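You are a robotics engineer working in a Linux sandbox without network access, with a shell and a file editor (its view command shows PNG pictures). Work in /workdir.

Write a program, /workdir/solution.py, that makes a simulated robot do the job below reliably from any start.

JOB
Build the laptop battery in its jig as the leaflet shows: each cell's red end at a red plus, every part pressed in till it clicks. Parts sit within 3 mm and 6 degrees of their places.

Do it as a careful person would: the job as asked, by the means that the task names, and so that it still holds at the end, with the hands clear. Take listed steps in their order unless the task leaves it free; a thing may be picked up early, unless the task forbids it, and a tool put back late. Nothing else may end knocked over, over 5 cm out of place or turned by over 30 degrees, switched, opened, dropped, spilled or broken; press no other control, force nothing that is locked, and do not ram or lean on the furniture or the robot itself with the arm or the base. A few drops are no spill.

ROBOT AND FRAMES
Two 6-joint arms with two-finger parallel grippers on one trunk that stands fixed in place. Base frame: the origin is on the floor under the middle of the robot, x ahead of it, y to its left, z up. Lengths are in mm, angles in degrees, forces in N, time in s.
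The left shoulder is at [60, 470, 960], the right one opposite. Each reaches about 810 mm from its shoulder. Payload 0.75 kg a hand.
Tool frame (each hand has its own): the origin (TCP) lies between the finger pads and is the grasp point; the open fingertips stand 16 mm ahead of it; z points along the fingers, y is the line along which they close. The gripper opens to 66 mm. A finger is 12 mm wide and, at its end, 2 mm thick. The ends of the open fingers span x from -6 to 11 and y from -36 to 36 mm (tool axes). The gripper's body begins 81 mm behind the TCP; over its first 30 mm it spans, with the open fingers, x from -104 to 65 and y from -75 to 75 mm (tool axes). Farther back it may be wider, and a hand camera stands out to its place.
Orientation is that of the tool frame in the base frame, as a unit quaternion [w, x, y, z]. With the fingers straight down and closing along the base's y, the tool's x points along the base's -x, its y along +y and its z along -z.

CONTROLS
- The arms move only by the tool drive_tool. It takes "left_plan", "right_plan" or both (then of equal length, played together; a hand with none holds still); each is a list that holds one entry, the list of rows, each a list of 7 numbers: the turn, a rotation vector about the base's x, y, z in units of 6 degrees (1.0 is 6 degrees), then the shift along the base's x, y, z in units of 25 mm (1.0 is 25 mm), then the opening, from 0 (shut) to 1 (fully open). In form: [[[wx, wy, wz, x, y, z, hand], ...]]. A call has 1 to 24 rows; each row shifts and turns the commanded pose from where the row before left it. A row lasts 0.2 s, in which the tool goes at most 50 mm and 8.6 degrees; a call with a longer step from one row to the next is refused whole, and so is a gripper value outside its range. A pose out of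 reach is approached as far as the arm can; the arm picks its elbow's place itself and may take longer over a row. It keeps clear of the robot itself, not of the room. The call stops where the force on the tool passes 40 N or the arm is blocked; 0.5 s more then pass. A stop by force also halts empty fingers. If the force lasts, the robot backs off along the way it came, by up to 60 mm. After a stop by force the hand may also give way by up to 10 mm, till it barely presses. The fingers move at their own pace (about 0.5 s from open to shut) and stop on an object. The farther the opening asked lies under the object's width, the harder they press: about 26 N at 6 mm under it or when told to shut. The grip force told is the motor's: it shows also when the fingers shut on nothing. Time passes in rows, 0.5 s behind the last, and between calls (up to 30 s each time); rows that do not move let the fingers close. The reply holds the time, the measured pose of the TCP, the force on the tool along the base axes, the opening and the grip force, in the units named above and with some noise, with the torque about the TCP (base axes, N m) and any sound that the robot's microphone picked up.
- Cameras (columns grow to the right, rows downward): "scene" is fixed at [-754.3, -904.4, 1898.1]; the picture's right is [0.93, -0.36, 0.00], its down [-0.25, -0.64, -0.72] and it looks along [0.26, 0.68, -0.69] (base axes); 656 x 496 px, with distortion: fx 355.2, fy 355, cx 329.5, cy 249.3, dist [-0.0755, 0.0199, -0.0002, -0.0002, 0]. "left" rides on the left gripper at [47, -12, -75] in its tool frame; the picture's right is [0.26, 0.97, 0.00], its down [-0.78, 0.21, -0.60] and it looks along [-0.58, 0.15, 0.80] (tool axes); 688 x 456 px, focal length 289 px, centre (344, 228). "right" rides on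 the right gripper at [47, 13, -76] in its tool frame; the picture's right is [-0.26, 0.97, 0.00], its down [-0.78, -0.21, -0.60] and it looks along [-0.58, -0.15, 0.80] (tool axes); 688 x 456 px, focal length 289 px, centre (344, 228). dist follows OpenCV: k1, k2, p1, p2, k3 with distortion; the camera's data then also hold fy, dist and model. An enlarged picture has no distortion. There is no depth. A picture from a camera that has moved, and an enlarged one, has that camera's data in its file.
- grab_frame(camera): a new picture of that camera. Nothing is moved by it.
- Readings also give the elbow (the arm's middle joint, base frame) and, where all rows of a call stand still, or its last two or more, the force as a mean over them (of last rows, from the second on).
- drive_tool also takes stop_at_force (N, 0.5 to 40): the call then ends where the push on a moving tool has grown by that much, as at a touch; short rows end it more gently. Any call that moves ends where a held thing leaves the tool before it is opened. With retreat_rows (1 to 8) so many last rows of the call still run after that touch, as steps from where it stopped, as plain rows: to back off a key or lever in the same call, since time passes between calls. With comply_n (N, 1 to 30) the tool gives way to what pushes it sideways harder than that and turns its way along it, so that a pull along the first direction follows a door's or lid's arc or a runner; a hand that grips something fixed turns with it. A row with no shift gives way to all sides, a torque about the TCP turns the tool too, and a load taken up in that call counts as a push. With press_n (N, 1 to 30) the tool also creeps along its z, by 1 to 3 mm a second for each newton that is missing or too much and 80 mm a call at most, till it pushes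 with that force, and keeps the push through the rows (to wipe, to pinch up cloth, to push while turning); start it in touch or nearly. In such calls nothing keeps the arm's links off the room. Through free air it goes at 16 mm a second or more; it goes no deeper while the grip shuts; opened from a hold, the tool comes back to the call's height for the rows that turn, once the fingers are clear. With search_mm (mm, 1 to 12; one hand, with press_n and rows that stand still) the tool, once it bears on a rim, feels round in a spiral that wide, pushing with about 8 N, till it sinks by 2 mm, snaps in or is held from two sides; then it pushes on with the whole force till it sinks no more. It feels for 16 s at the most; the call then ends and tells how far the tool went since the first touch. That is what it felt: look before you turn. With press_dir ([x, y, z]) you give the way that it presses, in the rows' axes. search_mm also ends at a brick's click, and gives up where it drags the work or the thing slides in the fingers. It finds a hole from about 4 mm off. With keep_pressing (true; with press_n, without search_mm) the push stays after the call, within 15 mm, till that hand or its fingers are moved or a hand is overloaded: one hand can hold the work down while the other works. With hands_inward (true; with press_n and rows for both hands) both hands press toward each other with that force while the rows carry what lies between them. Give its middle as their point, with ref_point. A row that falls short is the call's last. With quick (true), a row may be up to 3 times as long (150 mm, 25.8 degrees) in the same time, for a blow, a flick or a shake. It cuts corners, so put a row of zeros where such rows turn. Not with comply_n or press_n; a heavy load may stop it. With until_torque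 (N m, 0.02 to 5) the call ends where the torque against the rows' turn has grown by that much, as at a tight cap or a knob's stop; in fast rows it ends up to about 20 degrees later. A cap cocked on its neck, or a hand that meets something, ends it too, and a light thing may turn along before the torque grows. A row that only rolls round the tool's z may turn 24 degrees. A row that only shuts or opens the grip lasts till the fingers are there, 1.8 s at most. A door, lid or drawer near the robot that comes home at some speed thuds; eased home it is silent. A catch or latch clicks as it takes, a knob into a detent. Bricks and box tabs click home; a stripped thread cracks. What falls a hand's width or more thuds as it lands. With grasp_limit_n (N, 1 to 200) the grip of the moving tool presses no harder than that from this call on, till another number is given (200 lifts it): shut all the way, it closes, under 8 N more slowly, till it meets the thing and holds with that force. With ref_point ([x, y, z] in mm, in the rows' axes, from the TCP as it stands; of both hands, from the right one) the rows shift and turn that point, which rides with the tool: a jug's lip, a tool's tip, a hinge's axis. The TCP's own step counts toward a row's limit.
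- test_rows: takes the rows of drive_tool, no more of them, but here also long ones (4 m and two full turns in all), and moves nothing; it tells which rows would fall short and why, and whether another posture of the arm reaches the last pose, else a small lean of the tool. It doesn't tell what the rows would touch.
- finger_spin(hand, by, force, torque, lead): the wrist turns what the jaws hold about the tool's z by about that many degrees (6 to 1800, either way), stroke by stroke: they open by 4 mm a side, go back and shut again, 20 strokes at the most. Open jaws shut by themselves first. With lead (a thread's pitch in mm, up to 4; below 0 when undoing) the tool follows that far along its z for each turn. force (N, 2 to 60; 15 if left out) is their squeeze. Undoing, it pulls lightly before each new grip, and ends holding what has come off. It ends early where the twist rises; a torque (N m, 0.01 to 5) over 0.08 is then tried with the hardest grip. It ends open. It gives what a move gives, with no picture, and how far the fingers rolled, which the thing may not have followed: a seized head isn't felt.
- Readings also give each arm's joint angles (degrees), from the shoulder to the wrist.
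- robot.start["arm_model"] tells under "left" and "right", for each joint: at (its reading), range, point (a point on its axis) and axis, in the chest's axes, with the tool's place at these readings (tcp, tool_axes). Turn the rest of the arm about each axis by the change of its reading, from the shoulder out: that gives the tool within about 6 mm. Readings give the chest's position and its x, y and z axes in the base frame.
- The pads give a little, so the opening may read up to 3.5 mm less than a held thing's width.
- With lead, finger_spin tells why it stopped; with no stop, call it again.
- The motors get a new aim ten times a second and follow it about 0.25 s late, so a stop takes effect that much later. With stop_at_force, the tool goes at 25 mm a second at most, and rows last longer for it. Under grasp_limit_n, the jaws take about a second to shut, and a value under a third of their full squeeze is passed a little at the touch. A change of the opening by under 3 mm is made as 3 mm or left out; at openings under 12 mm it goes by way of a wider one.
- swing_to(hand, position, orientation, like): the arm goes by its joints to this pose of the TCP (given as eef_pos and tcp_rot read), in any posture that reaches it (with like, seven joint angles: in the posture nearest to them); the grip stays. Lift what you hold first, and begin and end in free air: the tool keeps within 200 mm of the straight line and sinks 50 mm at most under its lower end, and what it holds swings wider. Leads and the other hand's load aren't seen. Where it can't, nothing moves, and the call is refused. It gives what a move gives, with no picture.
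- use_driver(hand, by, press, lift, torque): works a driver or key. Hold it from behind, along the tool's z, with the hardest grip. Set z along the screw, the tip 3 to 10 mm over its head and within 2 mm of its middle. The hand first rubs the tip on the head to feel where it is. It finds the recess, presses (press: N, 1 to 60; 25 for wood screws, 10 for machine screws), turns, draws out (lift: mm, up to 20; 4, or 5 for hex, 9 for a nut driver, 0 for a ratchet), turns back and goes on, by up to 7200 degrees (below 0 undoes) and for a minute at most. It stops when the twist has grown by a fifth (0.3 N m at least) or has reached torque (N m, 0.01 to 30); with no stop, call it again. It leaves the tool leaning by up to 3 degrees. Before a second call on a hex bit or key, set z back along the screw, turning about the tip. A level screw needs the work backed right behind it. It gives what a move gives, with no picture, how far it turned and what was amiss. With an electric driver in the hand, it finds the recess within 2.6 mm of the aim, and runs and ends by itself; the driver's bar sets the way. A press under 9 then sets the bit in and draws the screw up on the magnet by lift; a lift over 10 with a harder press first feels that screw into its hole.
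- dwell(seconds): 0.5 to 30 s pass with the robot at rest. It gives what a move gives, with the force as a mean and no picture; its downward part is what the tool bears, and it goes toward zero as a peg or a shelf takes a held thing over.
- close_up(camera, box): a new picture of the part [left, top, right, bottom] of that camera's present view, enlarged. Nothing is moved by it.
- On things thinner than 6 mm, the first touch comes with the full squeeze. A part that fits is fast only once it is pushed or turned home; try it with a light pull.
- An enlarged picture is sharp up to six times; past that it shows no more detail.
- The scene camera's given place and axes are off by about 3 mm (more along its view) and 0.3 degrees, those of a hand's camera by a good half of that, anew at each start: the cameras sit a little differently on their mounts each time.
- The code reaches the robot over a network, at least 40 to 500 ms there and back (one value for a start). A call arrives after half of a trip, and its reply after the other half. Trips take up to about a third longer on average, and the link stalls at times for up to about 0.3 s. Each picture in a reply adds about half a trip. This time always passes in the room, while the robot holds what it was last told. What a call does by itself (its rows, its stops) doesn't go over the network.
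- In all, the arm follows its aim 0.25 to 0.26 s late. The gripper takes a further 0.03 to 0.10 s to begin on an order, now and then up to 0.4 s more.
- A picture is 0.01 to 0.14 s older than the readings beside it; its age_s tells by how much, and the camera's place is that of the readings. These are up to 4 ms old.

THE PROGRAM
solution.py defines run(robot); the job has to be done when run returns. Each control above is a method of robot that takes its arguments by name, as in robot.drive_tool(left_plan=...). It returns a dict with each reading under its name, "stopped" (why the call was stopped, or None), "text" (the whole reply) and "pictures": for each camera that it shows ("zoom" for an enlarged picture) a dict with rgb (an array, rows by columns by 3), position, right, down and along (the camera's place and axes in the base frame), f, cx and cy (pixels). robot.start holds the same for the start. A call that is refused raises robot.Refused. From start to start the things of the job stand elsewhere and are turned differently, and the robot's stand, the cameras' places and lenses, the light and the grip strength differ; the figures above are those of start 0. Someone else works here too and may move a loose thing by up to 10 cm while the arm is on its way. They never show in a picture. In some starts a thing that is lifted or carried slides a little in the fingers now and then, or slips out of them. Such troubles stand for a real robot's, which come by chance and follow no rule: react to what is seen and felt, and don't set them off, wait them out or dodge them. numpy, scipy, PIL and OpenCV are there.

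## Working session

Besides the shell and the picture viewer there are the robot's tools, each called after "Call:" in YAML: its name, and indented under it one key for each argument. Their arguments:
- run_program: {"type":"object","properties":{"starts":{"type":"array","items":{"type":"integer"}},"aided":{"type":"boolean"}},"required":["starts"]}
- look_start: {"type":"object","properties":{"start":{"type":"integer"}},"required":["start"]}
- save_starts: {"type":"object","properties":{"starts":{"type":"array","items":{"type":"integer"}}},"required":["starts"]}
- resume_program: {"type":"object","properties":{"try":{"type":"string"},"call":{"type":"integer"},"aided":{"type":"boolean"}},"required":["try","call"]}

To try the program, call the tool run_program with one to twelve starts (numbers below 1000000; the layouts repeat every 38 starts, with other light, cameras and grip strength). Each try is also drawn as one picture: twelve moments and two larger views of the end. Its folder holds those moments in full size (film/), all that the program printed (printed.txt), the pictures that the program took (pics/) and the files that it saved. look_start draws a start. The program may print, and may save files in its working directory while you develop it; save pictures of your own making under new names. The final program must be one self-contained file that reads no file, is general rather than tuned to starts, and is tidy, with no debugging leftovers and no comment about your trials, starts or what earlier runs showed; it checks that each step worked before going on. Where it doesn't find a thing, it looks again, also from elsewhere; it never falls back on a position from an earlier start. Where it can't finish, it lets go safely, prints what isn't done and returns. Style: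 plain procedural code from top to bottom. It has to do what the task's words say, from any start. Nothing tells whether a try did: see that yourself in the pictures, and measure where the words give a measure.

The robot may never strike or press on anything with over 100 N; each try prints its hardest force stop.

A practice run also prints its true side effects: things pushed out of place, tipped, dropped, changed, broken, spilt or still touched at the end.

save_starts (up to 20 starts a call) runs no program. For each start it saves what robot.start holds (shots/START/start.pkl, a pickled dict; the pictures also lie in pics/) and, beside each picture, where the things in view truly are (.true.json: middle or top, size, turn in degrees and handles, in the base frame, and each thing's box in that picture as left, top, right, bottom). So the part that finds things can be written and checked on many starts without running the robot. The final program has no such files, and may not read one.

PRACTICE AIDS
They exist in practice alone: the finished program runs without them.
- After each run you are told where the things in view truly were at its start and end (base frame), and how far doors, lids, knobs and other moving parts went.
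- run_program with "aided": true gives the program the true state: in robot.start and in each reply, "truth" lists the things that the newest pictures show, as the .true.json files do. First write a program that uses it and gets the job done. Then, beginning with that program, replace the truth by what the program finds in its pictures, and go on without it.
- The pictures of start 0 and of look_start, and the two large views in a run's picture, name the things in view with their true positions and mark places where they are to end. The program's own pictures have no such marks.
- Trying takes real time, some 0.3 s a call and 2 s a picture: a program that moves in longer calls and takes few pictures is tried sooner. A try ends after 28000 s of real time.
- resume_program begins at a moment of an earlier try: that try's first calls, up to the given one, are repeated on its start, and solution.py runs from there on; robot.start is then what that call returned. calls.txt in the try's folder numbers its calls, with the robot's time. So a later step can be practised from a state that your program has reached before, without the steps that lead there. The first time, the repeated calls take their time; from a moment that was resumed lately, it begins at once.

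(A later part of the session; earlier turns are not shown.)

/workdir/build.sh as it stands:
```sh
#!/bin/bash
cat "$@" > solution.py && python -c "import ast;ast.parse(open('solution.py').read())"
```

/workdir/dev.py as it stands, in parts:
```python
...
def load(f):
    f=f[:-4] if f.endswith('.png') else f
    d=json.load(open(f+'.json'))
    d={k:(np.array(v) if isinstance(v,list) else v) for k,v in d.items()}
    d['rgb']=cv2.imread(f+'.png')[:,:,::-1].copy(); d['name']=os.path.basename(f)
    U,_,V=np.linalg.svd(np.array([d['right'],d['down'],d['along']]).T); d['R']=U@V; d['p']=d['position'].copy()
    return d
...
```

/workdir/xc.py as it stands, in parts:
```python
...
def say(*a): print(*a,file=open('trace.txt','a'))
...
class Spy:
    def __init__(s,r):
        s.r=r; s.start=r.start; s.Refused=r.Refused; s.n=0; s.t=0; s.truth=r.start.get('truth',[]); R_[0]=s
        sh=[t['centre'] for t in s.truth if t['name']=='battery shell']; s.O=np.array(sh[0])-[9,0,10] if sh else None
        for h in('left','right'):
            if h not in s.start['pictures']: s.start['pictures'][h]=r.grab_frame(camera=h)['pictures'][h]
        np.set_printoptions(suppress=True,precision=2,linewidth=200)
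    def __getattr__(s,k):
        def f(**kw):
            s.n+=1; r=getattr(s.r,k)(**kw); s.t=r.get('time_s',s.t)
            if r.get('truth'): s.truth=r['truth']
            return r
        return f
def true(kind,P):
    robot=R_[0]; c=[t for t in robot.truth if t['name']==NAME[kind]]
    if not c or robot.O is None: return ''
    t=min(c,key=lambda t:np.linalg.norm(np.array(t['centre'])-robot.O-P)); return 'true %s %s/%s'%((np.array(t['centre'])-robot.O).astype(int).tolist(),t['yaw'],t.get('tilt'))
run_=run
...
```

```bash
cd /workdir && cat >> xc.py <<'EOF'
EOF
python - <<'EOF'
s=open('/workdir/xc.py').read()
if 'MOVED' not in s:
    s=s.replace("            if r.get('truth'): s.truth=r['truth']\n","""            if r.get('truth'):
                s.truth=r['truth']
                for t in s.truth:
                    if t['name']=='battery cell' and s.O is not None:
                        key=(tuple(np.round(t['centre']).astype(int).tolist()),t['yaw'])
                        if key not in s.known: s.known.add(key); say(s.n,'                 MOVED',s.t,(np.array(t['centre'])-s.O).round(1).tolist(),t['yaw'],t.get('tilt'))
""").replace("s.r=r; s.start","s.known=set(); s.r=r; s.start")
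    open('/workdir/xc.py','w').write(s)
EOF
./build.sh src/*.py xc.py; cat src/e_look.py
```

```text
# ---------------------------------------------------------------- getting about

DOWN = euler("Y", 180)


def placed(parts):
    return [solid for part in parts for solid in moved(KINDS[part["kind"]]["solids"], part["T"])]


def load_solids(arm):
    """What the hand holds, in the tool's frame."""
    return moved(KINDS[arm["holds"]["kind"]]["solids"], arm["grasp"]) if arm["holds"] else []


def link_solids(arm, q):
    """The upper arm and the forearm."""
    T = base_pose(arm)
    axes = link_axes(arm, q + arm["errors"][6:12])[0][:2]
    joints = arm["shoulder"] + np.cumsum(np.vstack([np.zeros(3), axes * arm["lengths"][:2, None]]), 0)
    side = unit(np.cross(*axes))
    rings = [circle(55, 4) @ (side, np.cross(side, axis)) for axis in axes]
    return moved([loft(a + r, b + r, False) for a, b, r in zip(joints, joints[1:], rings)], T)


def arm_solids(arm):
    return moved(finger_solids(arm["width"]) + BODY, tool_pose(arm)) + link_solids(arm, arm["q"])


def lying(arm):
    """The parts whose places are known and that are in no hand."""
    return [part for part in arm["parts"] if part is not arm["holds"] and part is not arm["other"]["holds"]]


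def scenery(arm, but=None):
    stand = moved(STAND, base_pose(arm))
    return TABLE + FIXTURES + SHELL + EASEL + stand + placed(part for part in lying(arm) if part is not but)


def surroundings(arm):
    """All that the hand must keep clear of."""
    other = arm["other"]
    return scenery(arm) + arm_solids(other) + moved(load_solids(other), tool_pose(other))


def hand_points(arm):
    return np.vstack([skin(finger_solids(arm["width"]) + load_solids(arm), 9), skin(BODY, 24)])


def travel(robot, arm, goal):
    """Go through free air to the joint angles goal, by a raised or drawn-back way if the direct one is not clear.

    Tells whether the hand got there."""
    points, around, ends = hand_points(arm), surroundings(arm), np.array([arm["q"], goal])
    end_poses = tool_pose(arm, ends)
    end_room = clearance(apply(end_poses, points), around, 25).min(1)
    best = None
    for back, rise in itertools.product((0, 70, 140), (0, 3, 6, 10, 15, 22, 30)):
        drawn = np.clip(joints_for(arm, backed(end_poses, back)), arm["low"], arm["high"]) if back else ends
        corners = np.vstack([ends[0], drawn[0], drawn - (0, rise, 0, 0, 0, 0), drawn[1], goal])
        path = np.vstack([np.linspace(a, b, 2 + int(np.abs(b - a) @ (9, 9, 8, 4, 4, 4) / 36))[1:]
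                          for a, b in zip(corners, corners[1:]) if np.any(a != b)] or [goal])
        poses = tool_pose(arm, path)
        room = clearance(apply(poses, points), around, 25).min(1)
        from_ends = np.linalg.norm(poses[:, None, :3, 3] - end_poses[:, :3, 3], axis=2)
        lack = (np.minimum((end_room - 1 + 0.15 * from_ends).min(1), 22) - room).max()
        if best is None or lack < best[0]:
            best = lack, room.min(), path
        if lack <= 0:
            break
    trace("travel", arm, best, end_room, back, rise)
    if best[1] < min(end_room[0] - 2, max(end_room[1], 1) - 2, 6):
        return False
    follow(robot, arm, best[2])
    return gap(tool_pose(arm), end_poses[1])[0] < 15


def park(robot, arm):
    side = np.sign(arm["shoulder"][1])
    goal = backward(arm, frame(DOWN, arm["shoulder"] + (260, 20 * side, 20)))
    if np.abs(arm["q"] - goal)[:3].max() > 6:
        goal[5] = arm["q"][5].clip(-90, 90)
        travel(robot, arm, goal)


# ---------------------------------------------------------------- looking

def camera_pose(arm, q=None, errors=None):
    return tool_pose(arm, q, errors) @ arm["mount"]


def view_of(picture, T, covers, gains=(1, 1, 1)):
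    tone = cv2.GaussianBlur(np.sqrt(picture["rgb"] * np.float32(gains) + 8), (0, 0), 0.6)
    return {"rgb": picture["rgb"], "tone": tone, "f": picture["f"], "c": np.array([picture["cx"], picture["cy"]]),
            "T": T, "covers": covers, "kept": {}}


def measure_mount(arm, picture):
    """Find from the fingers in a picture how the camera truly sits on the hand."""
    u, _, v = np.linalg.svd(np.array([picture["right"], picture["down"], picture["along"]]).T)
    given = inv(forward(arm, arm["q"])) @ frame(u @ v, picture["position"])
    fingers = moved(finger_solids(arm["width"]), inv(given))
    found = fit(fingers, [view_of(picture, np.eye(4), [])], np.eye(4), doubt(0.15, 1.8))
    trace("mount", arm, found)
    if found["share"] >= arm.get("mount_share", 0):
        arm["mount"], arm["mount_share"] = given @ inv(found["T"]), found["share"]
    arm["lens"] = {"f": picture["f"], "c": np.array([picture["cx"], picture["cy"]])}


def take_view(robot, arm):
    """A new picture from the hand's camera, placed where the arm believes the camera to be."""
    reply = robot.grab_frame(camera=arm["hand"])
    listen(arm, reply)
    keep = np.exp(-np.abs(arm["q"] - arm["seen_at"]).sum() / 50)
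    fading = np.r_[np.ones(12), np.full(6, keep)]
    arm["errors"], arm["doubt"] = arm["errors"] * fading, arm["doubt"] * np.outer(fading, fading)
    arm["doubt"][12:, 12:] += (1.02 - keep ** 2) * DRIFT
    arm["seen_at"] = arm["q"]
    return placed_view(arm, view_of(reply["pictures"][arm["hand"]], None, [], arm["gains"]))


def placed_view(arm, view):
    own = moved(finger_solids(arm["width"]), tool_pose(arm))
    return {**view, "T": camera_pose(arm), "covers": own + arm_solids(arm["other"]), "q": arm["q"]}


def sway(arm):
    """How each of the arm's errors moves the scene before its camera."""
    nudged = camera_pose(arm, errors=arm["errors"] + 1e-4 * np.eye(18))
    return numbers_of(camera_pose(arm) @ inv(nudged)).T / 1e-4


def learn(arm, found):
    """Correct the arm's errors by where a picture shows the jig."""
    truly = inv(found["T"]) @ camera_pose(arm)
    before, P = arm["errors"], arm["doubt"]
    for _ in range(3):
        H = sway(arm)
        C = H @ P @ H.T
        K = P @ H.T @ np.linalg.inv(C)
        arm["errors"] = before + K @ (numbers_of(camera_pose(arm) @ inv(truly)) + H @ (arm["errors"] - before))
    arm["doubt"] = P - K @ (C - found["cov"]) @ K.T


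def look(robot, arm):
    """Take a picture and sharpen the arm's knowledge of its place by the jig and the board in it."""
    view = take_view(robot, arm)
    H = sway(arm)
    cov = H @ arm["doubt"] @ H.T
    covered = {**view, "covers": view["covers"] + placed(arm["parts"])}
    found = fit(SHELL + FIXTURES, [covered], np.eye(4), cov, 800 if cov[3:, 3:].trace() > 4 else 0)
    trace("look", arm, view, found)
    if found["seen"] > 40 and found["share"] > 0.5 and found["surprise"] < 45:
        learn(arm, found)
    carry(arm)
    return placed_view(arm, view)


def find_jig(arm, view):
    """The first fix, from the six red pluses in the shell. Tells whether it was found."""
    r, g, b = np.moveaxis(view["rgb"].astype(float), 2, 0)
    _, _, stats, centres = cv2.connectedComponentsWithStats(((r > 1.6 * g + 10) & (r > 1.6 * b + 10)).astype(np.uint8))
    spots = on_level(view, centres[(stats[:, 4] > 5) & (stats[:, 4] < 400)], 3)
    guesses = {}
    for a in spots:
        for c in spots:
            d = c - a
            if abs(np.linalg.norm(d) - 71) < 11 and d[1] > abs(d[0]):
                R = euler("Z", np.degrees(np.arctan2(-d[0], d[1])))
                for plus in PLUSES:
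                    T = frame(R, a - R @ plus)
                    miss = np.linalg.norm(apply(T, PLUSES)[:, None] - spots, axis=2).min(1)
                    guesses[tuple(np.round(T[:2, 3] / 12))] = (np.clip(1 - miss / 12, 0, 1).sum(), T)
    best = sorted((guess for guess in guesses.values() if guess[0] > 2.5), key=lambda guess: -guess[0])[:3]
    fits = [fit(SHELL + FIXTURES, [view], T, doubt((3, 3, 1.5), (2, 3, 9)), 2500) for _, T in best]
    found = max(fits, key=lambda f: f["share"], default=None)
    trace("jig", arm, view, found)
    if not found or found["share"] < 0.55 or found["seen"] < 200:
        return False
    learn(arm, found)
    balance(arm, placed_view(arm, view))
    return True


def balance(arm, view):
    """Take the camera's colour cast out of its further pictures, by the colour that the board has in this one."""
    X = np.array([(x, y, 0.5) for x in range(-95, 186, 10) for y in range(-300, 301, 10)])
    u, v = project(view, X[visible(view, X, FIXTURES + OUTLINE)]).astype(int).T
    seen = view["rgb"][v, u] + 4.0
    seen = seen[seen.max(1) < 255]
    if len(seen) > 50:
        arm["gains"] = BOARD_COLOUR / np.median(seen / seen[:, 1:2], 0)


def look_pose(arm, points, distances, avoid=(), face=UP, leans=(0, 18, 36)):
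    """Joint angles near the present ones from which the camera sees these points well, or None.

    The line of sight keeps away from those of the views in avoid, and shows a face with this normal or its back."""
    points = np.array(points, float).reshape(-1, 3)
    middle = points.mean(0)
    ways = [(way, lean) for lean in leans for way in range(0, 360 if lean else 1, 45)]
    tilts = turn(np.array([np.radians(lean) * euler("Z", way)[0] for way, lean in ways]))
    R = (tilts[:, None] @ euler("Z", np.arange(0, 360, 20)[:, None]) @ DOWN).reshape(-1, 3, 3)
    eye = {**arm["lens"], "T": arm["mount"]}
    aims = unit(rays(eye, eye["c"] * [(1, 0.3), (1, 0.5)]))
    T = np.concatenate([frame(R, middle - R @ (arm["mount"][:3, 3] + far * aim)) for far in distances for aim in aims])
    q = joints_for(arm, T)
    sight = unit(middle - apply(T, arm["mount"][:3, 3]))
    cost = strain(arm, q) + np.abs(q - arm["q"]) @ (1, 1, 1, 0.6, 0.6, 0.5) / 200 + 2 * (1 + sight[:, 2])
    cost += np.repeat(np.arange(len(distances)), 2 * len(R)) * 0.4 + 12 * np.clip(0.52 - np.abs(sight @ face), 0, 1)
    for view in avoid:
        apart = np.degrees(np.arccos(np.clip(sight @ unit(middle - view["T"][:3, 3]), -1, 1)))
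        cost += 3 * np.clip(1 - apart / 32, 0, 1)
    T, q, cost = (a[np.isfinite(cost)] for a in (T, q, cost))
    if not len(q):
        return None
    eye["covers"] = finger_solids(arm["width"]) + load_solids(arm)
    rough = (points[None] + np.vstack([np.eye(3)[:2], -np.eye(3)[:2]])[:, None] * 7).reshape(-1, 3)
    cost += 6 * (1 - visible(eye, apply(inv(T), rough).reshape(-1, 3)).reshape(len(T), -1).mean(1))
    hand, around, other = hand_points(arm), surroundings(arm), arm_solids(arm["other"])
    for i in np.argsort(cost)[:150]:
        blocked = hidden(points, apply(T[i], arm["mount"][:3, 3]), other).mean()
        if blocked < 0.3 and clearance(apply(T[i], hand), around, 20).min() > 16:
            return q[i]
    return None


def look_at(robot, arm, points, distances, avoid=(), face=UP):
    """A view of these points by this arm, or None if it cannot get one."""
    park(robot, arm["other"])
    q = look_pose(arm, points, distances, avoid, face)
    if q is None:
        return None
    if arm["opening"] < WIDEST:
        set_fingers(robot, arm, WIDEST)
    return look(robot, arm) if travel(robot, arm, q) else None


def look_from_nearer(robot, arms, points, distances, avoid=(), face=UP):
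    """A view of these points by the nearer arm, else by the other one."""
    for arm in sorted(arms, key=lambda arm: reach_to(arm, np.mean(points, 0))):
        view = look_at(robot, arm, points, distances, avoid, face)
        if view:
            return view
    return None


def get_bearings(robot, arm):
    """Find the jig, and learn the arm's errors from views of it from several sides. Tells whether it was found."""
    park(robot, arm["other"])
    for x, y in ((0, 0), (0, 110), (0, -110), (60, 0), (-60, 0), (60, 150), (60, -150), (-60, 150), (-60, -150)):
        q = look_pose(arm, PLUSES + (x, y, 0), (300, 260), leans=(0, 15))
        if q is not None and travel(robot, arm, q):
            measure_mount(arm, robot.grab_frame(camera=arm["hand"])["pictures"][arm["hand"]])
            if find_jig(arm, take_view(robot, arm)):
                break
    else:
        return False
    if arm["other"]["doubt"][3, 3] > 1000:
        arm["other"]["errors"][:6] = arm["errors"][:6]
    views = []
    for y, far in ((0, 230), (60, 180), (-60, 180), (0, 190)):
        view = look_at(robot, arm, PLUSES * (1, 0.5, 1) + (0, y, 0), (far, far + 50), views[-2:])
        if view:
            views.append(view)
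            note_parts(arm, views)
    return True
```

Call:
run_program:
  starts: [1014,1016]
  aided: true

```text
start 1014: the program ran to its end; ended at 1471 s after 617 calls; force stops 0; side effects: none; picture: runs/054_start1014/film.png
truly, at the start (base frame, mm): controller board middle [513.0, -258.0, 750.0], turned -147.0 degrees; battery connector middle [324.0, -331.0, 745.0], turned -27.0 degrees; contact plate middle [378.0, -153.0, 757.0], turned -90.0 degrees; contact plate middle [378.0, -203.0, 757.0], turned -90.0 degrees; battery cell middle [336.0, 243.0, 757.0], turned 15.0 degrees; battery cell middle [418.0, 292.0, 757.0], turned 90.0 degrees; battery cell middle [497.0, 302.0, 757.0], turned 18.0 degrees; battery cell middle [326.0, 139.0, 757.0], turned 35.0 degrees; battery cell middle [418.0, 202.0, 757.0], turned -90.0 degrees; battery cell middle [468.0, 202.0, 757.0], turned -90.0 degrees; battery lid middle [622.0, -60.0, 754.0], turned -60.0 degrees; battery shell middle [427.0, 22.0, 758.0], turned -90.0 degrees; battery parts board middle [463.0, 22.0, 748.0], turned -90.0 degrees
truly, at the end (base frame, mm): controller board middle [441.0, 22.0, 760.0], turned 90.0 degrees; battery connector middle [456.0, 22.0, 760.0], turned -89.0 degrees; contact plate middle [414.0, -14.0, 760.0], turned 90.0 degrees; contact plate middle [414.0, 57.0, 760.0], turned 90.0 degrees; battery cell middle [403.0, -49.0, 760.0], turned -90.0 degrees; battery cell middle [403.0, 22.0, 760.0], turned -90.0 degrees; battery cell middle [403.0, 93.0, 760.0], turned -90.0 degrees; battery cell middle [425.0, -49.0, 760.0], turned -90.0 degrees; battery cell middle [425.0, 22.0, 760.0], turned -90.0 degrees; battery cell middle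 [425.0, 93.0, 760.0], turned -90.0 degrees; battery lid middle [622.0, -60.0, 754.0], turned -60.0 degrees; yellow plug middle [612.0, -677.0, 745.0], turned -90.0 degrees
Not done: lid

start 1016: the program ran to its end; ended at 1532 s after 786 calls; force stops 0; side effects: none; picture: runs/054_start1016/film.png
truly, at the start (base frame, mm): controller board middle [344.0, -20.0, 750.0], turned 111.0 degrees; battery connector middle [346.0, -262.0, 749.0], turned -151.0 degrees; contact plate middle [378.0, -103.0, 757.0], turned -90.0 degrees; contact plate middle [378.0, -153.0, 757.0], turned -90.0 degrees; battery cell middle [314.0, 326.0, 757.0], turned 100.0 degrees; battery cell middle [418.0, 342.0, 757.0], turned 90.0 degrees; battery cell middle [468.0, 342.0, 757.0], turned -90.0 degrees; battery cell middle [343.0, 136.0, 757.0], turned 18.0 degrees; battery cell middle [390.0, 245.0, 757.0], turned 81.0 degrees; battery cell middle [508.0, 224.0, 757.0], turned 38.0 degrees; battery lid middle [548.0, -25.0, 755.0], turned 102.0 degrees; battery shell middle [427.0, 72.0, 758.0], turned -90.0 degrees; battery parts board middle [463.0, 72.0, 748.0], turned -90.0 degrees
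truly, at the end (base frame, mm): battery connector middle [456.0, 72.0, 760.0], turned -91.0 degrees; battery lid middle [419.0, 72.0, 767.0], turned -90.0 degrees; yellow plug middle [612.0, -627.0, 745.0], turned -90.0 degrees
The battery is built.
```

```bash
cd /workdir && tail -40 runs/054_start1014/trace.txt | cut -c1-220; echo; grep -nE "MOVED|=====|!!|PLAN cell|GONE" runs/054_start1016/trace.txt | cut -c1-200 | head -70
```

```text
610 draw [ 249.14 -102.67    3.37] [-43.14 -25.27   0.  ] False
610 draw [ 269.82 -137.98    1.8 ] [-64.72 -37.9    0.  ] False
610 draw [207.78 -32.05   6.5 ] [-43.14 -25.27   0.  ] False
610 draw [228.46 -67.36   4.93] [-21.57 -12.63   0.  ] False
610 draw [ 249.14 -102.67    3.37] [-21.57 -12.63   0.  ] False
610 draw [ 269.82 -137.98    1.8 ] [-43.14 -25.27   0.  ] False
610 draw [207.78 -32.05   6.5 ] [-21.57 -12.63   0.  ] False
610 draw [ 269.82 -137.98    1.8 ] [-21.57 -12.63   0.  ] False
612        look r [  46.   52.   56.  -31.   53. -139.] share 0.88 seen 402 sur 1.3 [ 0.01 -0.03 -0.01  0.17  0.07 -0.1 ] 
612    seen lid share 0.99 seen 320 sur 0.4 paint 0.88/0.91 [  1.51   4.43  30.62 203.91 -81.3    6.11] true [204, -82, 6] -60.0/5
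612 evidence 1.7612977751113514
615        look r [ 32.  44.  68.  15.  36. -38.] share 0.94 seen 18 sur 0.2 [-0.02 -0.02 -0.03  0.18  0.04 -0.13] BADLOOK
615    seen lid share 0.97 seen 621 sur 0.1 paint 0.92/0.97 [  1.29   4.39  30.51 204.19 -81.47   5.46] true [204, -82, 6] -60.0/5
615 evidence 3.586016104876906
615 off 271.96781356933747 False False 0
615 PLAN lid [204.19 -81.47   5.46] inf r w56 tip[0, -61, -1] a[0.0, 0.7, 0.7]
615 PLAN lid [182.64 -94.13   5.46] 4.3 l w56 tip[0, 61, 1] a[0.0, -0.7, -0.7]
615 PLAN lid [ 161.08 -106.8     5.46] 4.0 l w56 tip[0, 46, 1] a[0.0, -0.7, -0.7]
615 PLAN lid [ 139.53 -119.47    5.46] 3.7 l w56 tip[0, 46, 1] a[0.0, -0.7, -0.7]
615 PLAN lid [186.23 -87.56   5.46] inf r w56 tip[0, -61, -1] a[0.0, 0.7, 0.7]
615 PLAN lid [169.61 -93.81   5.46] inf r w56 tip[0, -61, -1] a[0.0, 0.7, 0.7]
615 PLAN lid [ 154.31 -100.68    5.46] inf r w56 tip[0, -61, -1] a[0.0, 0.7, 0.7]
615 PLAN lid [190.13 -94.2    5.46] 4.3 l w56 tip[0, 61, 1] a[0.0, -0.7, -0.7]
615 PLAN lid [ 176.58 -105.67    5.46] 4.2 l w56 tip[0, 46, 1] a[0.0, -0.7, -0.7]
615 PLAN lid [ 163.14 -115.7     5.46] 6.3 l w56 tip[0, 61, 1] a[0.0, -0.7, -0.7]
615 PLAN lid [193.15 -83.48   5.46] inf r w56 tip[0, -61, -1] a[0.0, 0.7, 0.7]
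615 PLAN lid [184.19 -87.23   5.46] inf r w56 tip[0, -61, -1] a[0.0, 0.7, 0.7]
615 PLAN lid [176.6  -93.36   5.46] inf r w56 tip[0, -61, -1] a[0.0, 0.7, 0.7]
615 draw [228.33 -67.28   5.46] [-64.66 -38.     0.  ] False
615 draw [ 249.06 -102.56    3.77] [-64.66 -38.     0.  ] False
615 draw [207.6  -32.01   7.16] [-64.66 -38.     0.  ] False
615 draw [228.33 -67.28   5.46] [-43.11 -25.33   0.  ] False
615 draw [ 249.06 -102.56    3.77] [-43.11 -25.33   0.  ] False
615 draw [ 269.79 -137.83    2.08] [-64.66 -38.     0.  ] False
615 draw [207.6  -32.01   7.16] [-43.11 -25.33   0.  ] False
615 draw [228.33 -67.28   5.46] [-21.55 -12.67   0.  ] False
615 draw [ 249.06 -102.56    3.77] [-21.55 -12.67   0.  ] False
615 draw [ 269.79 -137.83    2.08] [-43.11 -25.33   0.  ] False
615 draw [207.6  -32.01   7.16] [-21.55 -12.67   0.  ] False
615 draw [ 269.79 -137.83    2.08] [-21.55 -12.67   0.  ] False

4:1                  MOVED 4.6 [-104.0, 254.0, 9.0] 100.0 0
5:1                  MOVED 4.6 [0.0, 270.0, 9.0] 90.0 0
6:1                  MOVED 4.6 [50.0, 270.0, 9.0] -90.0 0
7:1                  MOVED 4.6 [-75.0, 64.0, 9.0] 18.0 0
8:1                  MOVED 4.6 [-28.0, 173.0, 9.0] 81.0 22
9:1                  MOVED 4.6 [90.0, 152.0, 9.0] 38.0 68
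114:109   !! ['heard: snap'] None left [22.76 30.08 14.28] [-0.3  1.9 11.5]
119:115 ========= controller [21.4  0.  12. ] cpu 39 t 268.3
162:178   !! ['heard: snap'] None left [36.74 -0.04 12.82] [-4.3  4.9 12.7]
167:184 ========= connector [36.7  0.  11.5] cpu 48 t 397.4
196:227   !! ['heard: snap'] None right [-11.13 -35.8   14.12] [-3.2 -5.7 14.2]
201:236 ========= plate [ -4.5 -35.5  12. ] cpu 59 t 506.3
243:298                  MOVED 628.4 [-27.0, 173.0, 9.0] 81.0 22
244:298   !! ['heard: snap'] None left [-17.48  35.34  13.71] [-6.6  6.9 13.2]
250:305 ========= plate [-4.5 35.5 12. ] cpu 71 t 639.5
258:309 PLAN cell [-75.69  64.15   8.83] 1.7 l w18 tip[0, 0, -1] a[0.0, -0.3, -1.0]
262:318                  MOVED 666.2 [-74.0, 64.0, 9.0] 19.0 0
264:319                  MOVED 668.3 [-55.0, 65.0, 38.0] 18.0 1
267:320 PLAN cell [-55.28  65.12  37.  ] 1.4 l w18 tip[0, 1, -1] a[0.0, -0.2, -1.0]
268:321                  MOVED 680.1 [-11.0, -34.0, 66.0] -54.0 3
269:322                  MOVED 683.8 [6.0, -73.0, 49.0] -90.0 7
273:324                  MOVED 685.9 [7.0, -73.0, 46.0] -90.0 7
274:325                  MOVED 686.8 [8.0, -77.0, 44.0] -90.0 10
275:326                  MOVED 687.6 [7.0, -73.0, 37.0] -90.0 7
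277:328                  MOVED 689.9 [8.0, -77.0, 45.0] -90.0 10
278:329                  MOVED 690.8 [7.0, -74.0, 37.0] -90.0 7
280:331                  MOVED 692.8 [9.0, -77.0, 45.0] -90.0 10
281:332                  MOVED 693.6 [7.0, -74.0, 36.0] -90.0 7
282:333                  MOVED 694.8 [7.0, -73.0, 36.0] -90.0 7
285:337                  MOVED 698.6 [7.0, -70.0, 27.0] -91.0 4
287:338                  MOVED 699.5 [7.0, -71.0, 17.0] -91.0 0
289:339                  MOVED 700.7 [7.0, -72.0, 17.0] -91.0 0
293:341                  MOVED 702.6 [7.0, -72.0, 12.0] -90.0 0
303:362   !! ['heard: snap'] None right [  6.49 -70.63  21.18] [-5.3 -4.6 13.7]
305:363                  MOVED 745.5 [7.0, -71.0, 12.0] -90.0 0
309:367 ========= cell [  6.5 -71.   12. ] cpu 88 t 752.2
317:375 PLAN cell [ 89.67 151.51   8.26] 2.2 l w18 tip[0, -13, -1] a[0.0, -0.0, -1.0]
321:386                  MOVED 805.2 [89.0, 153.0, 37.0] 38.0 68
324:387 PLAN cell [ 89.09 152.67  35.95] 1.8 l w18 tip[0, -13, -1] a[-0.0, -0.0, -1.0]
325:388                  MOVED 817.3 [5.0, 1.0, 48.0] -90.0 82
329:391                  MOVED 820.7 [8.0, 3.0, 46.0] -90.0 83
330:392                  MOVED 821.7 [7.0, 6.0, 47.0] -90.0 83
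331:393                  MOVED 822.8 [7.0, 2.0, 36.0] -90.0 82
333:395                  MOVED 824.8 [6.0, 6.0, 47.0] -90.0 83
334:396                  MOVED 825.9 [7.0, 3.0, 37.0] -90.0 82
335:397                  MOVED 827.0 [7.0, 2.0, 37.0] -90.0 82
337:398                  MOVED 828.0 [6.0, 7.0, 46.0] -91.0 83
339:401                  MOVED 831.0 [7.0, -2.0, 27.0] -90.0 82
341:402                  MOVED 831.9 [6.0, -1.0, 19.0] -90.0 82
347:405                  MOVED 835.1 [7.0, -1.0, 12.0] -90.0 68
359:425   !! ['heard: snap'] None left [ 7.85  0.75 20.98] [ 3.2 -2.6 20.5]
361:427                  MOVED 864.2 [7.0, 0.0, 12.0] -90.0 68
365:430 ========= cell [ 6.5  0.  12. ] cpu 105 t 867.9
373:434 PLAN cell [-27.72 172.71   8.6 ] 1.4 l w18 tip[0, 0, -1] a[0.0, -0.0, -1.0]
377:444                  MOVED 898.9 [-28.0, 173.0, 9.0] 82.0 23
378:445                  MOVED 900.9 [-27.0, 171.0, 40.0] 82.0 23
381:446 PLAN cell [-27.4  171.21  38.51] 1.2 l w18 tip[0, -1, -2] a[-0.0, 0.0, -1.0]
382:447                  MOVED 911.9 [3.0, 103.0, 67.0] -31.0 26
383:448                  MOVED 915.7 [6.0, 73.0, 47.0] -90.0 24
387:450                  MOVED 918.0 [7.0, 73.0, 45.0] -90.0 24
388:451                  MOVED 918.9 [7.0, 78.0, 45.0] -90.0 25
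389:452                  MOVED 919.8 [8.0, 74.0, 37.0] -90.0 24
391:454                  MOVED 921.8 [6.0, 76.0, 45.0] -90.0 25
392:455                  MOVED 922.7 [7.0, 72.0, 37.0] -90.0 24
394:457                  MOVED 924.7 [7.0, 77.0, 45.0] -90.0 25
395:458                  MOVED 925.6 [7.0, 73.0, 37.0] -90.0 24
396:459                  MOVED 926.7 [7.0, 73.0, 38.0] -90.0 24
398:460                  MOVED 927.6 [7.0, 69.0, 28.0] -90.0 23
400:461                  MOVED 928.6 [7.0, 70.0, 16.0] -90.0 23
405:464                  MOVED 931.8 [7.0, 71.0, 12.0] -90.0 22
```

```bash
cd /workdir && ls runs/053_start1016 runs/053_start1016/film; ls runs/053_start1016/pics | head -20;  grep -nE "MOVED.*\[-10[0-9]|PLAN cell \[-10" runs/054_start1016/trace.txt | cut -c1-200; head -5 runs/053_start1016/calls.txt; grep -n -i "thud\|heard" runs/053_start1016/calls.txt | head
```

```text
runs/053_start1016:
calls.txt
film
film.png
pics
printed.txt
solution.py

runs/053_start1016/film:
00_0s.png
01_62s.png
02_106s.png
03_185s.png
04_305s.png
05_473s.png
06_652s.png
07_896s.png
08_1108s.png
09_1374s.png
10_1614s.png
11_1888s.png
000_left.json
000_left.png
000_right.json
000_right.png
000_scene.json
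000_scene.png
004_right.json
004_right.png
005_right.json
005_right.png
007_right.json
007_right.png
010_right.json
010_right.png
014_right.json
014_right.png
018_right.json
018_right.png
027_left.json
027_left.png
4:1                  MOVED 4.6 [-104.0, 254.0, 9.0] 100.0 0
429:493 PLAN cell [-103.98  253.46    8.71] 1.5 l w18 tip[0, 13, 0] a[0.0, -0.0, -1.0]
434:505                  MOVED 994.0 [-104.0, 254.0, 9.0] 99.0 0
1 4.6 s drive_tool
2 7.5 s drive_tool
3 7.6 s grab_frame
4 7.8 s grab_frame
5 11.2 s drive_tool
```

```bash
cd /workdir; cat /tmp/crop.py
```

```text
Exp 019: plate gripped by faces (width reads 2.9, grip 33 N), seat = (-4.5,+-35.5,12); detent starts 1 mm above seat; 'heard: snap' at ~8 N in-grip push (joint-space via swing_to works in contact). swing_to is Refused when aim out of reach.
xc.py = experiment harness (Spy robot, say, keep, true, begin).
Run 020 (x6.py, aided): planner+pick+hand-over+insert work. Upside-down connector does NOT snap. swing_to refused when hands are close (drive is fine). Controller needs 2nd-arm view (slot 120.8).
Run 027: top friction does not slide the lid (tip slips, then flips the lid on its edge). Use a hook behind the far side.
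import json,glob,sys,numpy as np,cv2
run=sys.argv[1]; P=np.array(list(map(float,sys.argv[2:5]))); lo,hi=int(sys.argv[5]),int(sys.argv[6]); L=[]
for f in sorted(glob.glob('/workdir/runs/%s/pics/*.json'%run),key=lambda f:int(f.split('/')[-1].split('_')[0])):
    n=int(f.split('/')[-1].split('_')[0])
    if 'scene' in f or 'true' in f or not lo<=n<=hi: continue
    c=json.load(open(f)); R=np.array([c['right'],c['down'],c['along']]); d=R@(P-c['position'])
    if d[2]<40: continue
    u=c['f']*d[:2]/d[2]+(c['cx'],c['cy'])
    if not(15<u[0]<673 and 15<u[1]<440): continue
    x,y=np.meshgrid(np.arange(110,-110,-1.5),np.arange(110,-110,-1.5),indexing='ij'); X=(np.stack([x,y,x*0],-1)+P-c['position'])@R.T
    uv=(c['f']*X[...,:2]/np.maximum(X[...,2:],1)+(c['cx'],c['cy'])).astype(np.float32)
    im=cv2.remap(cv2.imread(f[:-4]+'png'),uv,None,cv2.INTER_LINEAR); cv2.putText(im,f.split('/')[-1][:5],(2,12),0,0.45,(0,255,255)); L.append(im)
L=L[:48]; print(len(L)); L+=[L[0]*0]*(-len(L)%8)
cv2.imwrite('/tmp/m.png',np.vstack([np.hstack(L[i:i+8]) for i in range(0,len(L),8)]))
```

```bash
cd /workdir && python - <<'EOF'
import json,glob,numpy as np
np.set_printoptions(suppress=True,precision=0)
t={int(l.split()[0]):l.split()[1] for l in open('runs/053_start1016/calls.txt')}
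for f in sorted(glob.glob('runs/053_start1016/pics/*.json'),key=lambda f:int(f.split('/')[-1].split('_')[0])):
    n=int(f.split('/')[-1].split('_')[0])
    if 'scene' in f or not 200<=n<=520: continue
    c=json.load(open(f)); print(n,t.get(n),f.split('_')[-1][:1],np.array(c['position'])-(418,72,748),np.round(c['along'],2).tolist())
EOF
```

```text
210 493.9 l [-65.  24. 153.] [-0.44, 0.25, -0.86]
214 497.7 l [-14. -10. 134.] [0.64, 0.15, -0.75]
222 514.7 l [-13.  -9. 101.] [0.64, 0.16, -0.75]
233 525.3 l [ 19. -12. 154.] [0.52, 0.36, -0.78]
241 538.3 r [ -52. -191.  151.] [0.29, 0.52, -0.8]
243 546.6 r [-100. -134.  142.] [0.29, 0.19, -0.94]
247 562.7 r [ -72. -190.  141.] [-0.1, 0.18, -0.98]
256 592.4 r [ -55. -190.  144.] [-0.1, 0.18, -0.98]
259 595.2 r [-19. -51. 146.] [-0.1, 0.21, -0.97]
274 632.5 r [-18. -51. 118.] [-0.1, 0.21, -0.97]
287 655.4 l [-20.  -8. 154.] [0.36, 0.23, -0.9]
293 672.9 r [ -30. -243.  153.] [-0.31, 0.49, -0.81]
296 675.8 r [ -67. -172.  145.] [-0.15, -0.22, -0.96]
300 679.6 r [ -97. -239.  136.] [0.17, 0.17, -0.97]
308 686.7 r [ -75. -242.  138.] [0.16, 0.19, -0.97]
313 691.5 r [ -36. -164.  140.] [-0.68, -0.07, -0.73]
318 700.3 l [-51. -48. 165.] [-0.58, -0.29, -0.76]
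320 707.0 l [-55. -71. 148.] [-0.59, -0.3, -0.75]
333 720.4 l [-61. -92. 134.] [-0.59, -0.3, -0.75]
337 727.7 l [-52.  41. 144.] [0.18, -0.1, -0.98]
351 767.8 l [-50.  35. 115.] [0.18, -0.08, -0.98]
363 785.5 l [-58.  41. 154.] [0.03, -0.12, -0.99]
367 799.4 l [-28.  79. 130.] [0.28, -0.55, -0.78]
379 818.0 l [-49.  55. 153.] [0.3, -0.58, -0.76]
382 820.5 l [-110.   50.  159.] [0.25, -0.38, -0.89]
384 822.2 l [-55. 117. 155.] [0.23, -0.58, -0.78]
388 828.0 l [-146.   29.  115.] [0.72, 0.38, -0.59]
396 855.2 l [-114.   34.  111.] [0.71, 0.38, -0.59]
400 870.6 l [ -5.   1. 112.] [0.14, -0.82, -0.56]
408 879.9 l [-4. -3. 90.] [0.14, -0.75, -0.64]
419 901.1 r [ 13. -75. 164.] [-0.07, -0.31, -0.95]
422 906.6 r [-38. -90. 131.] [0.59, 0.1, -0.8]
437 927.1 r [ -13. -112.  157.] [0.58, 0.07, -0.81]
444 933.3 l [ 82. 172. 163.] [0.23, -0.51, -0.83]
446 935.0 l [ 25. 103. 146.] [0.45, -0.18, -0.88]
450 942.2 l [ 73. 122. 135.] [0.39, 0.5, -0.78]
458 967.4 l [ 71. 123. 125.] [0.39, 0.49, -0.78]
461 971.0 l [-27.  20. 137.] [0.36, -0.45, -0.81]
470 993.4 l [-25.  30. 102.] [0.35, -0.56, -0.75]
475 998.3 l [-28.   7. 164.] [0.25, -0.37, -0.9]
478 1001.3 l [ 51.  -6. 133.] [-0.56, 0.04, -0.83]
501 1028.2 l [ 15. -26. 166.] [-0.36, 0.09, -0.93]
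504 1032.7 l [ 10. 146. 163.] [-0.48, -0.02, -0.88]
506 1034.7 l [-76. 178. 158.] [0.44, -0.35, -0.83]
510 1045.3 l [-25. 128. 129.] [-0.03, 0.62, -0.78]
518 1058.2 l [-24. 126. 127.] [-0.04, 0.62, -0.78]
```

View /workdir/runs/053_start1016/film.png

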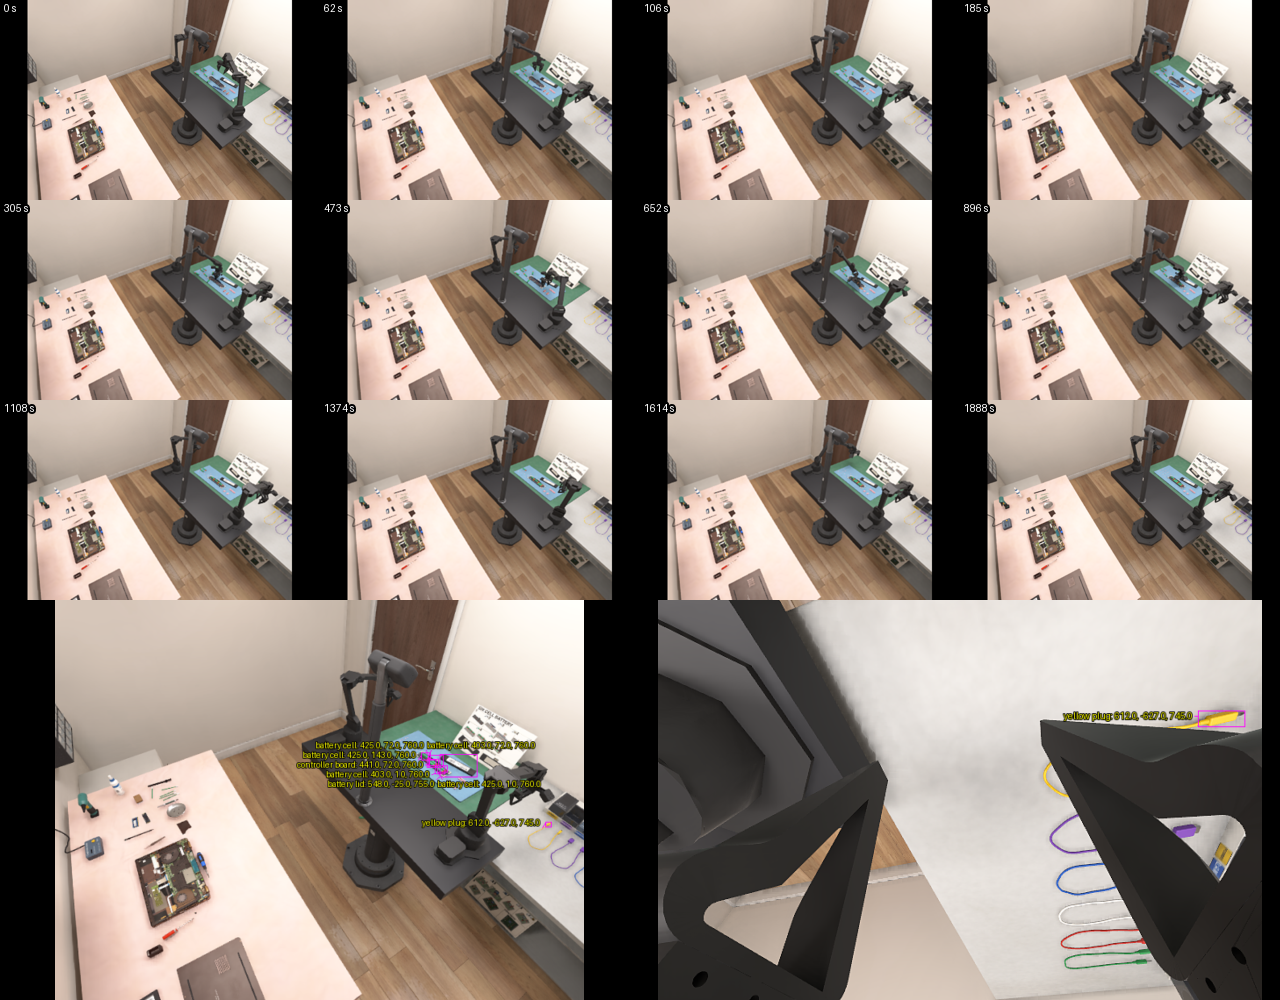

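```bash
cd /workdir && cat > solution.py <<'EOF'
def run(robot):
    for r in [robot.start]+[robot.grab_frame(camera=c) for c in ('scene','left')]:
        print([(t['centre'],t['yaw']) for t in r.get('truth',[]) if t['name'] in('battery cell','battery parts board') and t['centre'][1]>60 and (t['centre'][0]<340 or 'board' in t['name'])])
EOF
```

```text
(no output)
```

Call:
resume_program:
  try: "053_start1016"
  call: 504
  aided: true

```text
start 1016: the program ran to its end; ended at 1033 s after 2 calls; force stops 0; side effects: pack cell0 on the floor; picture: runs/055_start1016/film.png
truly, at the start (base frame, mm): controller board middle [344.0, -20.0, 750.0], turned 111.0 degrees; battery connector middle [346.0, -262.0, 749.0], turned -151.0 degrees; contact plate middle [378.0, -103.0, 757.0], turned -90.0 degrees; contact plate middle [378.0, -153.0, 757.0], turned -90.0 degrees; battery cell middle [314.0, 326.0, 757.0], turned 100.0 degrees; battery cell middle [418.0, 342.0, 757.0], turned 90.0 degrees; battery cell middle [468.0, 342.0, 757.0], turned -90.0 degrees; battery cell middle [343.0, 136.0, 757.0], turned 18.0 degrees; battery cell middle [390.0, 245.0, 757.0], turned 81.0 degrees; battery cell middle [508.0, 224.0, 757.0], turned 38.0 degrees; battery lid middle [548.0, -25.0, 755.0], turned 102.0 degrees; battery shell middle [427.0, 72.0, 758.0], turned -90.0 degrees; battery parts board middle [463.0, 72.0, 748.0], turned -90.0 degrees
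truly, at the end (base frame, mm): controller board middle [441.0, 72.0, 760.0], turned 90.0 degrees; battery connector middle [455.0, 72.0, 760.0], turned 90.0 degrees; contact plate middle [414.0, 36.0, 760.0], turned -90.0 degrees; contact plate middle [414.0, 107.0, 760.0], turned 90.0 degrees; battery cell middle [418.0, 342.0, 757.0], turned 90.0 degrees; battery cell middle [468.0, 342.0, 757.0], turned -90.0 degrees; battery cell middle [425.0, 0.0, 760.0], turned -90.0 degrees; battery cell middle [425.0, 143.0, 760.0], turned -90.0 degrees; battery cell middle [425.0, 72.0, 760.0], turned -90.0 degrees; battery lid middle [548.0, -25.0, 755.0], turned 102.0 degrees; battery shell middle [427.0, 72.0, 758.0], turned -90.0 degrees; battery parts board middle [463.0, 72.0, 748.0], turned -90.0 degrees; yellow plug middle [612.0, -627.0, 745.0], turned -90.0 degrees; battery leaflet middle [806.0, -50.0, 873.0], turned -89.0 degrees
[([197.0, 393.0, 9.0], -34.0), ([463.0, 72.0, 748.0], -90.0)]
[([197.0, 393.0, 9.0], -34.0), ([463.0, 72.0, 748.0], -90.0)]
[([197.0, 393.0, 9.0], -34.0), ([463.0, 72.0, 748.0], -90.0)]
```

Call:
resume_program:
  try: "053_start1016"
  call: 363
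  aided: true

```text
start 1016: the program ran to its end; ended at 786 s after 2 calls; force stops 0; side effects: pack cell0 on the floor; picture: runs/056_start1016/film.png
truly, at the start (base frame, mm): controller board middle [344.0, -20.0, 750.0], turned 111.0 degrees; battery connector middle [346.0, -262.0, 749.0], turned -151.0 degrees; contact plate middle [378.0, -103.0, 757.0], turned -90.0 degrees; contact plate middle [378.0, -153.0, 757.0], turned -90.0 degrees; battery cell middle [314.0, 326.0, 757.0], turned 100.0 degrees; battery cell middle [418.0, 342.0, 757.0], turned 90.0 degrees; battery cell middle [468.0, 342.0, 757.0], turned -90.0 degrees; battery cell middle [343.0, 136.0, 757.0], turned 18.0 degrees; battery cell middle [390.0, 245.0, 757.0], turned 81.0 degrees; battery cell middle [508.0, 224.0, 757.0], turned 38.0 degrees; battery lid middle [548.0, -25.0, 755.0], turned 102.0 degrees; battery shell middle [427.0, 72.0, 758.0], turned -90.0 degrees; battery parts board middle [463.0, 72.0, 748.0], turned -90.0 degrees
truly, at the end (base frame, mm): controller board middle [441.0, 72.0, 760.0], turned 90.0 degrees; contact plate middle [414.0, 107.0, 760.0], turned 90.0 degrees; battery cell middle [418.0, 342.0, 757.0], turned 90.0 degrees; battery cell middle [468.0, 342.0, 757.0], turned -90.0 degrees; battery cell middle [425.0, 0.0, 760.0], turned -90.0 degrees; battery cell middle [391.0, 245.0, 757.0], turned 81.0 degrees; battery cell middle [508.0, 224.0, 757.0], turned 38.0 degrees; battery lid middle [548.0, -25.0, 755.0], turned 102.0 degrees; battery shell middle [427.0, 72.0, 758.0], turned -90.0 degrees; battery parts board middle [463.0, 72.0, 748.0], turned -90.0 degrees; yellow plug middle [612.0, -627.0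, 745.0], turned -90.0 degrees
[([197.0, 393.0, 9.0], -34.0), ([463.0, 72.0, 748.0], -90.0)]
[([197.0, 393.0, 9.0], -34.0), ([463.0, 72.0, 748.0], -90.0)]
[([197.0, 393.0, 9.0], -34.0), ([463.0, 72.0, 748.0], -90.0)]
```

Call:
resume_program:
  try: "053_start1016"
  call: 290
  aided: true

```text
start 1016: the program ran to its end; ended at 669 s after 2 calls; force stops 0; side effects: pack cell0 on the floor; pack plate1 is still touched; picture: runs/057_start1016/film.png
truly, at the start (base frame, mm): controller board middle [344.0, -20.0, 750.0], turned 111.0 degrees; battery connector middle [346.0, -262.0, 749.0], turned -151.0 degrees; contact plate middle [378.0, -103.0, 757.0], turned -90.0 degrees; contact plate middle [378.0, -153.0, 757.0], turned -90.0 degrees; battery cell middle [314.0, 326.0, 757.0], turned 100.0 degrees; battery cell middle [418.0, 342.0, 757.0], turned 90.0 degrees; battery cell middle [468.0, 342.0, 757.0], turned -90.0 degrees; battery cell middle [343.0, 136.0, 757.0], turned 18.0 degrees; battery cell middle [390.0, 245.0, 757.0], turned 81.0 degrees; battery cell middle [508.0, 224.0, 757.0], turned 38.0 degrees; battery lid middle [548.0, -25.0, 755.0], turned 102.0 degrees; battery shell middle [427.0, 72.0, 758.0], turned -90.0 degrees; battery parts board middle [463.0, 72.0, 748.0], turned -90.0 degrees
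truly, at the end (base frame, mm): controller board middle [440.0, 72.0, 760.0], turned 90.0 degrees; contact plate middle [423.0, 90.0, 916.0], turned 95.0 degrees; battery cell middle [418.0, 342.0, 757.0], turned 90.0 degrees; battery cell middle [468.0, 342.0, 757.0], turned -90.0 degrees; battery cell middle [343.0, 136.0, 757.0], turned 19.0 degrees; battery cell middle [390.0, 245.0, 757.0], turned 81.0 degrees; battery cell middle [508.0, 224.0, 757.0], turned 38.0 degrees; battery lid middle [548.0, -25.0, 755.0], turned 102.0 degrees; battery shell middle [426.0, 72.0, 758.0], turned -90.0 degrees; battery parts board middle [463.0, 72.0, 748.0], turned -90.0 degrees; yellow plug middle [612.0, -627.0, 745.0], turned -90.0 degrees; battery leaflet middle [806.0, -50.0, 873.0], turned -89.0 degrees
[([197.0, 393.0, 9.0], -34.0), ([463.0, 72.0, 748.0], -90.0)]
[([197.0, 393.0, 9.0], -34.0), ([463.0, 72.0, 748.0], -90.0)]
[([197.0, 393.0, 9.0], -34.0), ([463.0, 72.0, 748.0], -90.0)]
```

```bash
cd /workdir && python - <<'EOF'
import json,glob,numpy as np
np.set_printoptions(suppress=True,precision=0)
calls=[l.split() for l in open('runs/053_start1016/calls.txt') if 'grab' in l]
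fs=[f for f in sorted(glob.glob('runs/053_start1016/pics/*.json'),key=lambda f:int(f.split('/')[-1].split('_')[0])) if not f.split('/')[-1].startswith('000')]
print(len(calls),len(fs))
for cl,f in zip(calls,fs):
    if 190<=int(cl[0])<=365:
        c=json.load(open(f)); print(cl[0],cl[1],f.split('/')[-1][:5],np.array(c['position'])-(418,72,748))
EOF
```

```text
220 220
196 448.5 233_l [ 19. -12. 154.]
203 472.7 241_r [ -52. -191.  151.]
205 478.6 243_r [-100. -134.  142.]
209 491.9 247_r [ -72. -190.  141.]
217 501.5 256_r [ -55. -190.  144.]
220 511.7 259_r [-19. -51. 146.]
234 525.4 274_r [-18. -51. 118.]
246 556.8 287_l [-20.  -8. 154.]
252 577.7 293_r [ -30. -243.  153.]
254 582.4 296_r [ -67. -172.  145.]
258 593.4 300_r [ -97. -239.  136.]
266 602.6 308_r [ -75. -242.  138.]
270 618.6 313_r [ -36. -164.  140.]
275 632.6 318_l [-51. -48. 165.]
277 634.7 320_l [-55. -71. 148.]
288 655.5 333_l [-61. -92. 134.]
292 670.9 337_l [-52.  41. 144.]
306 684.5 351_l [-50.  35. 115.]
317 697.9 363_l [-58.  41. 154.]
321 707.1 367_l [-28.  79. 130.]
333 720.4 379_l [-49.  55. 153.]
335 723.2 382_l [-110.   50.  159.]
337 727.7 384_l [-55. 117. 155.]
341 743.4 388_l [-146.   29.  115.]
349 752.8 396_l [-114.   34.  111.]
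352 768.0 400_l [ -5.   1. 112.]
360 775.9 408_l [-4. -3. 90.]
```

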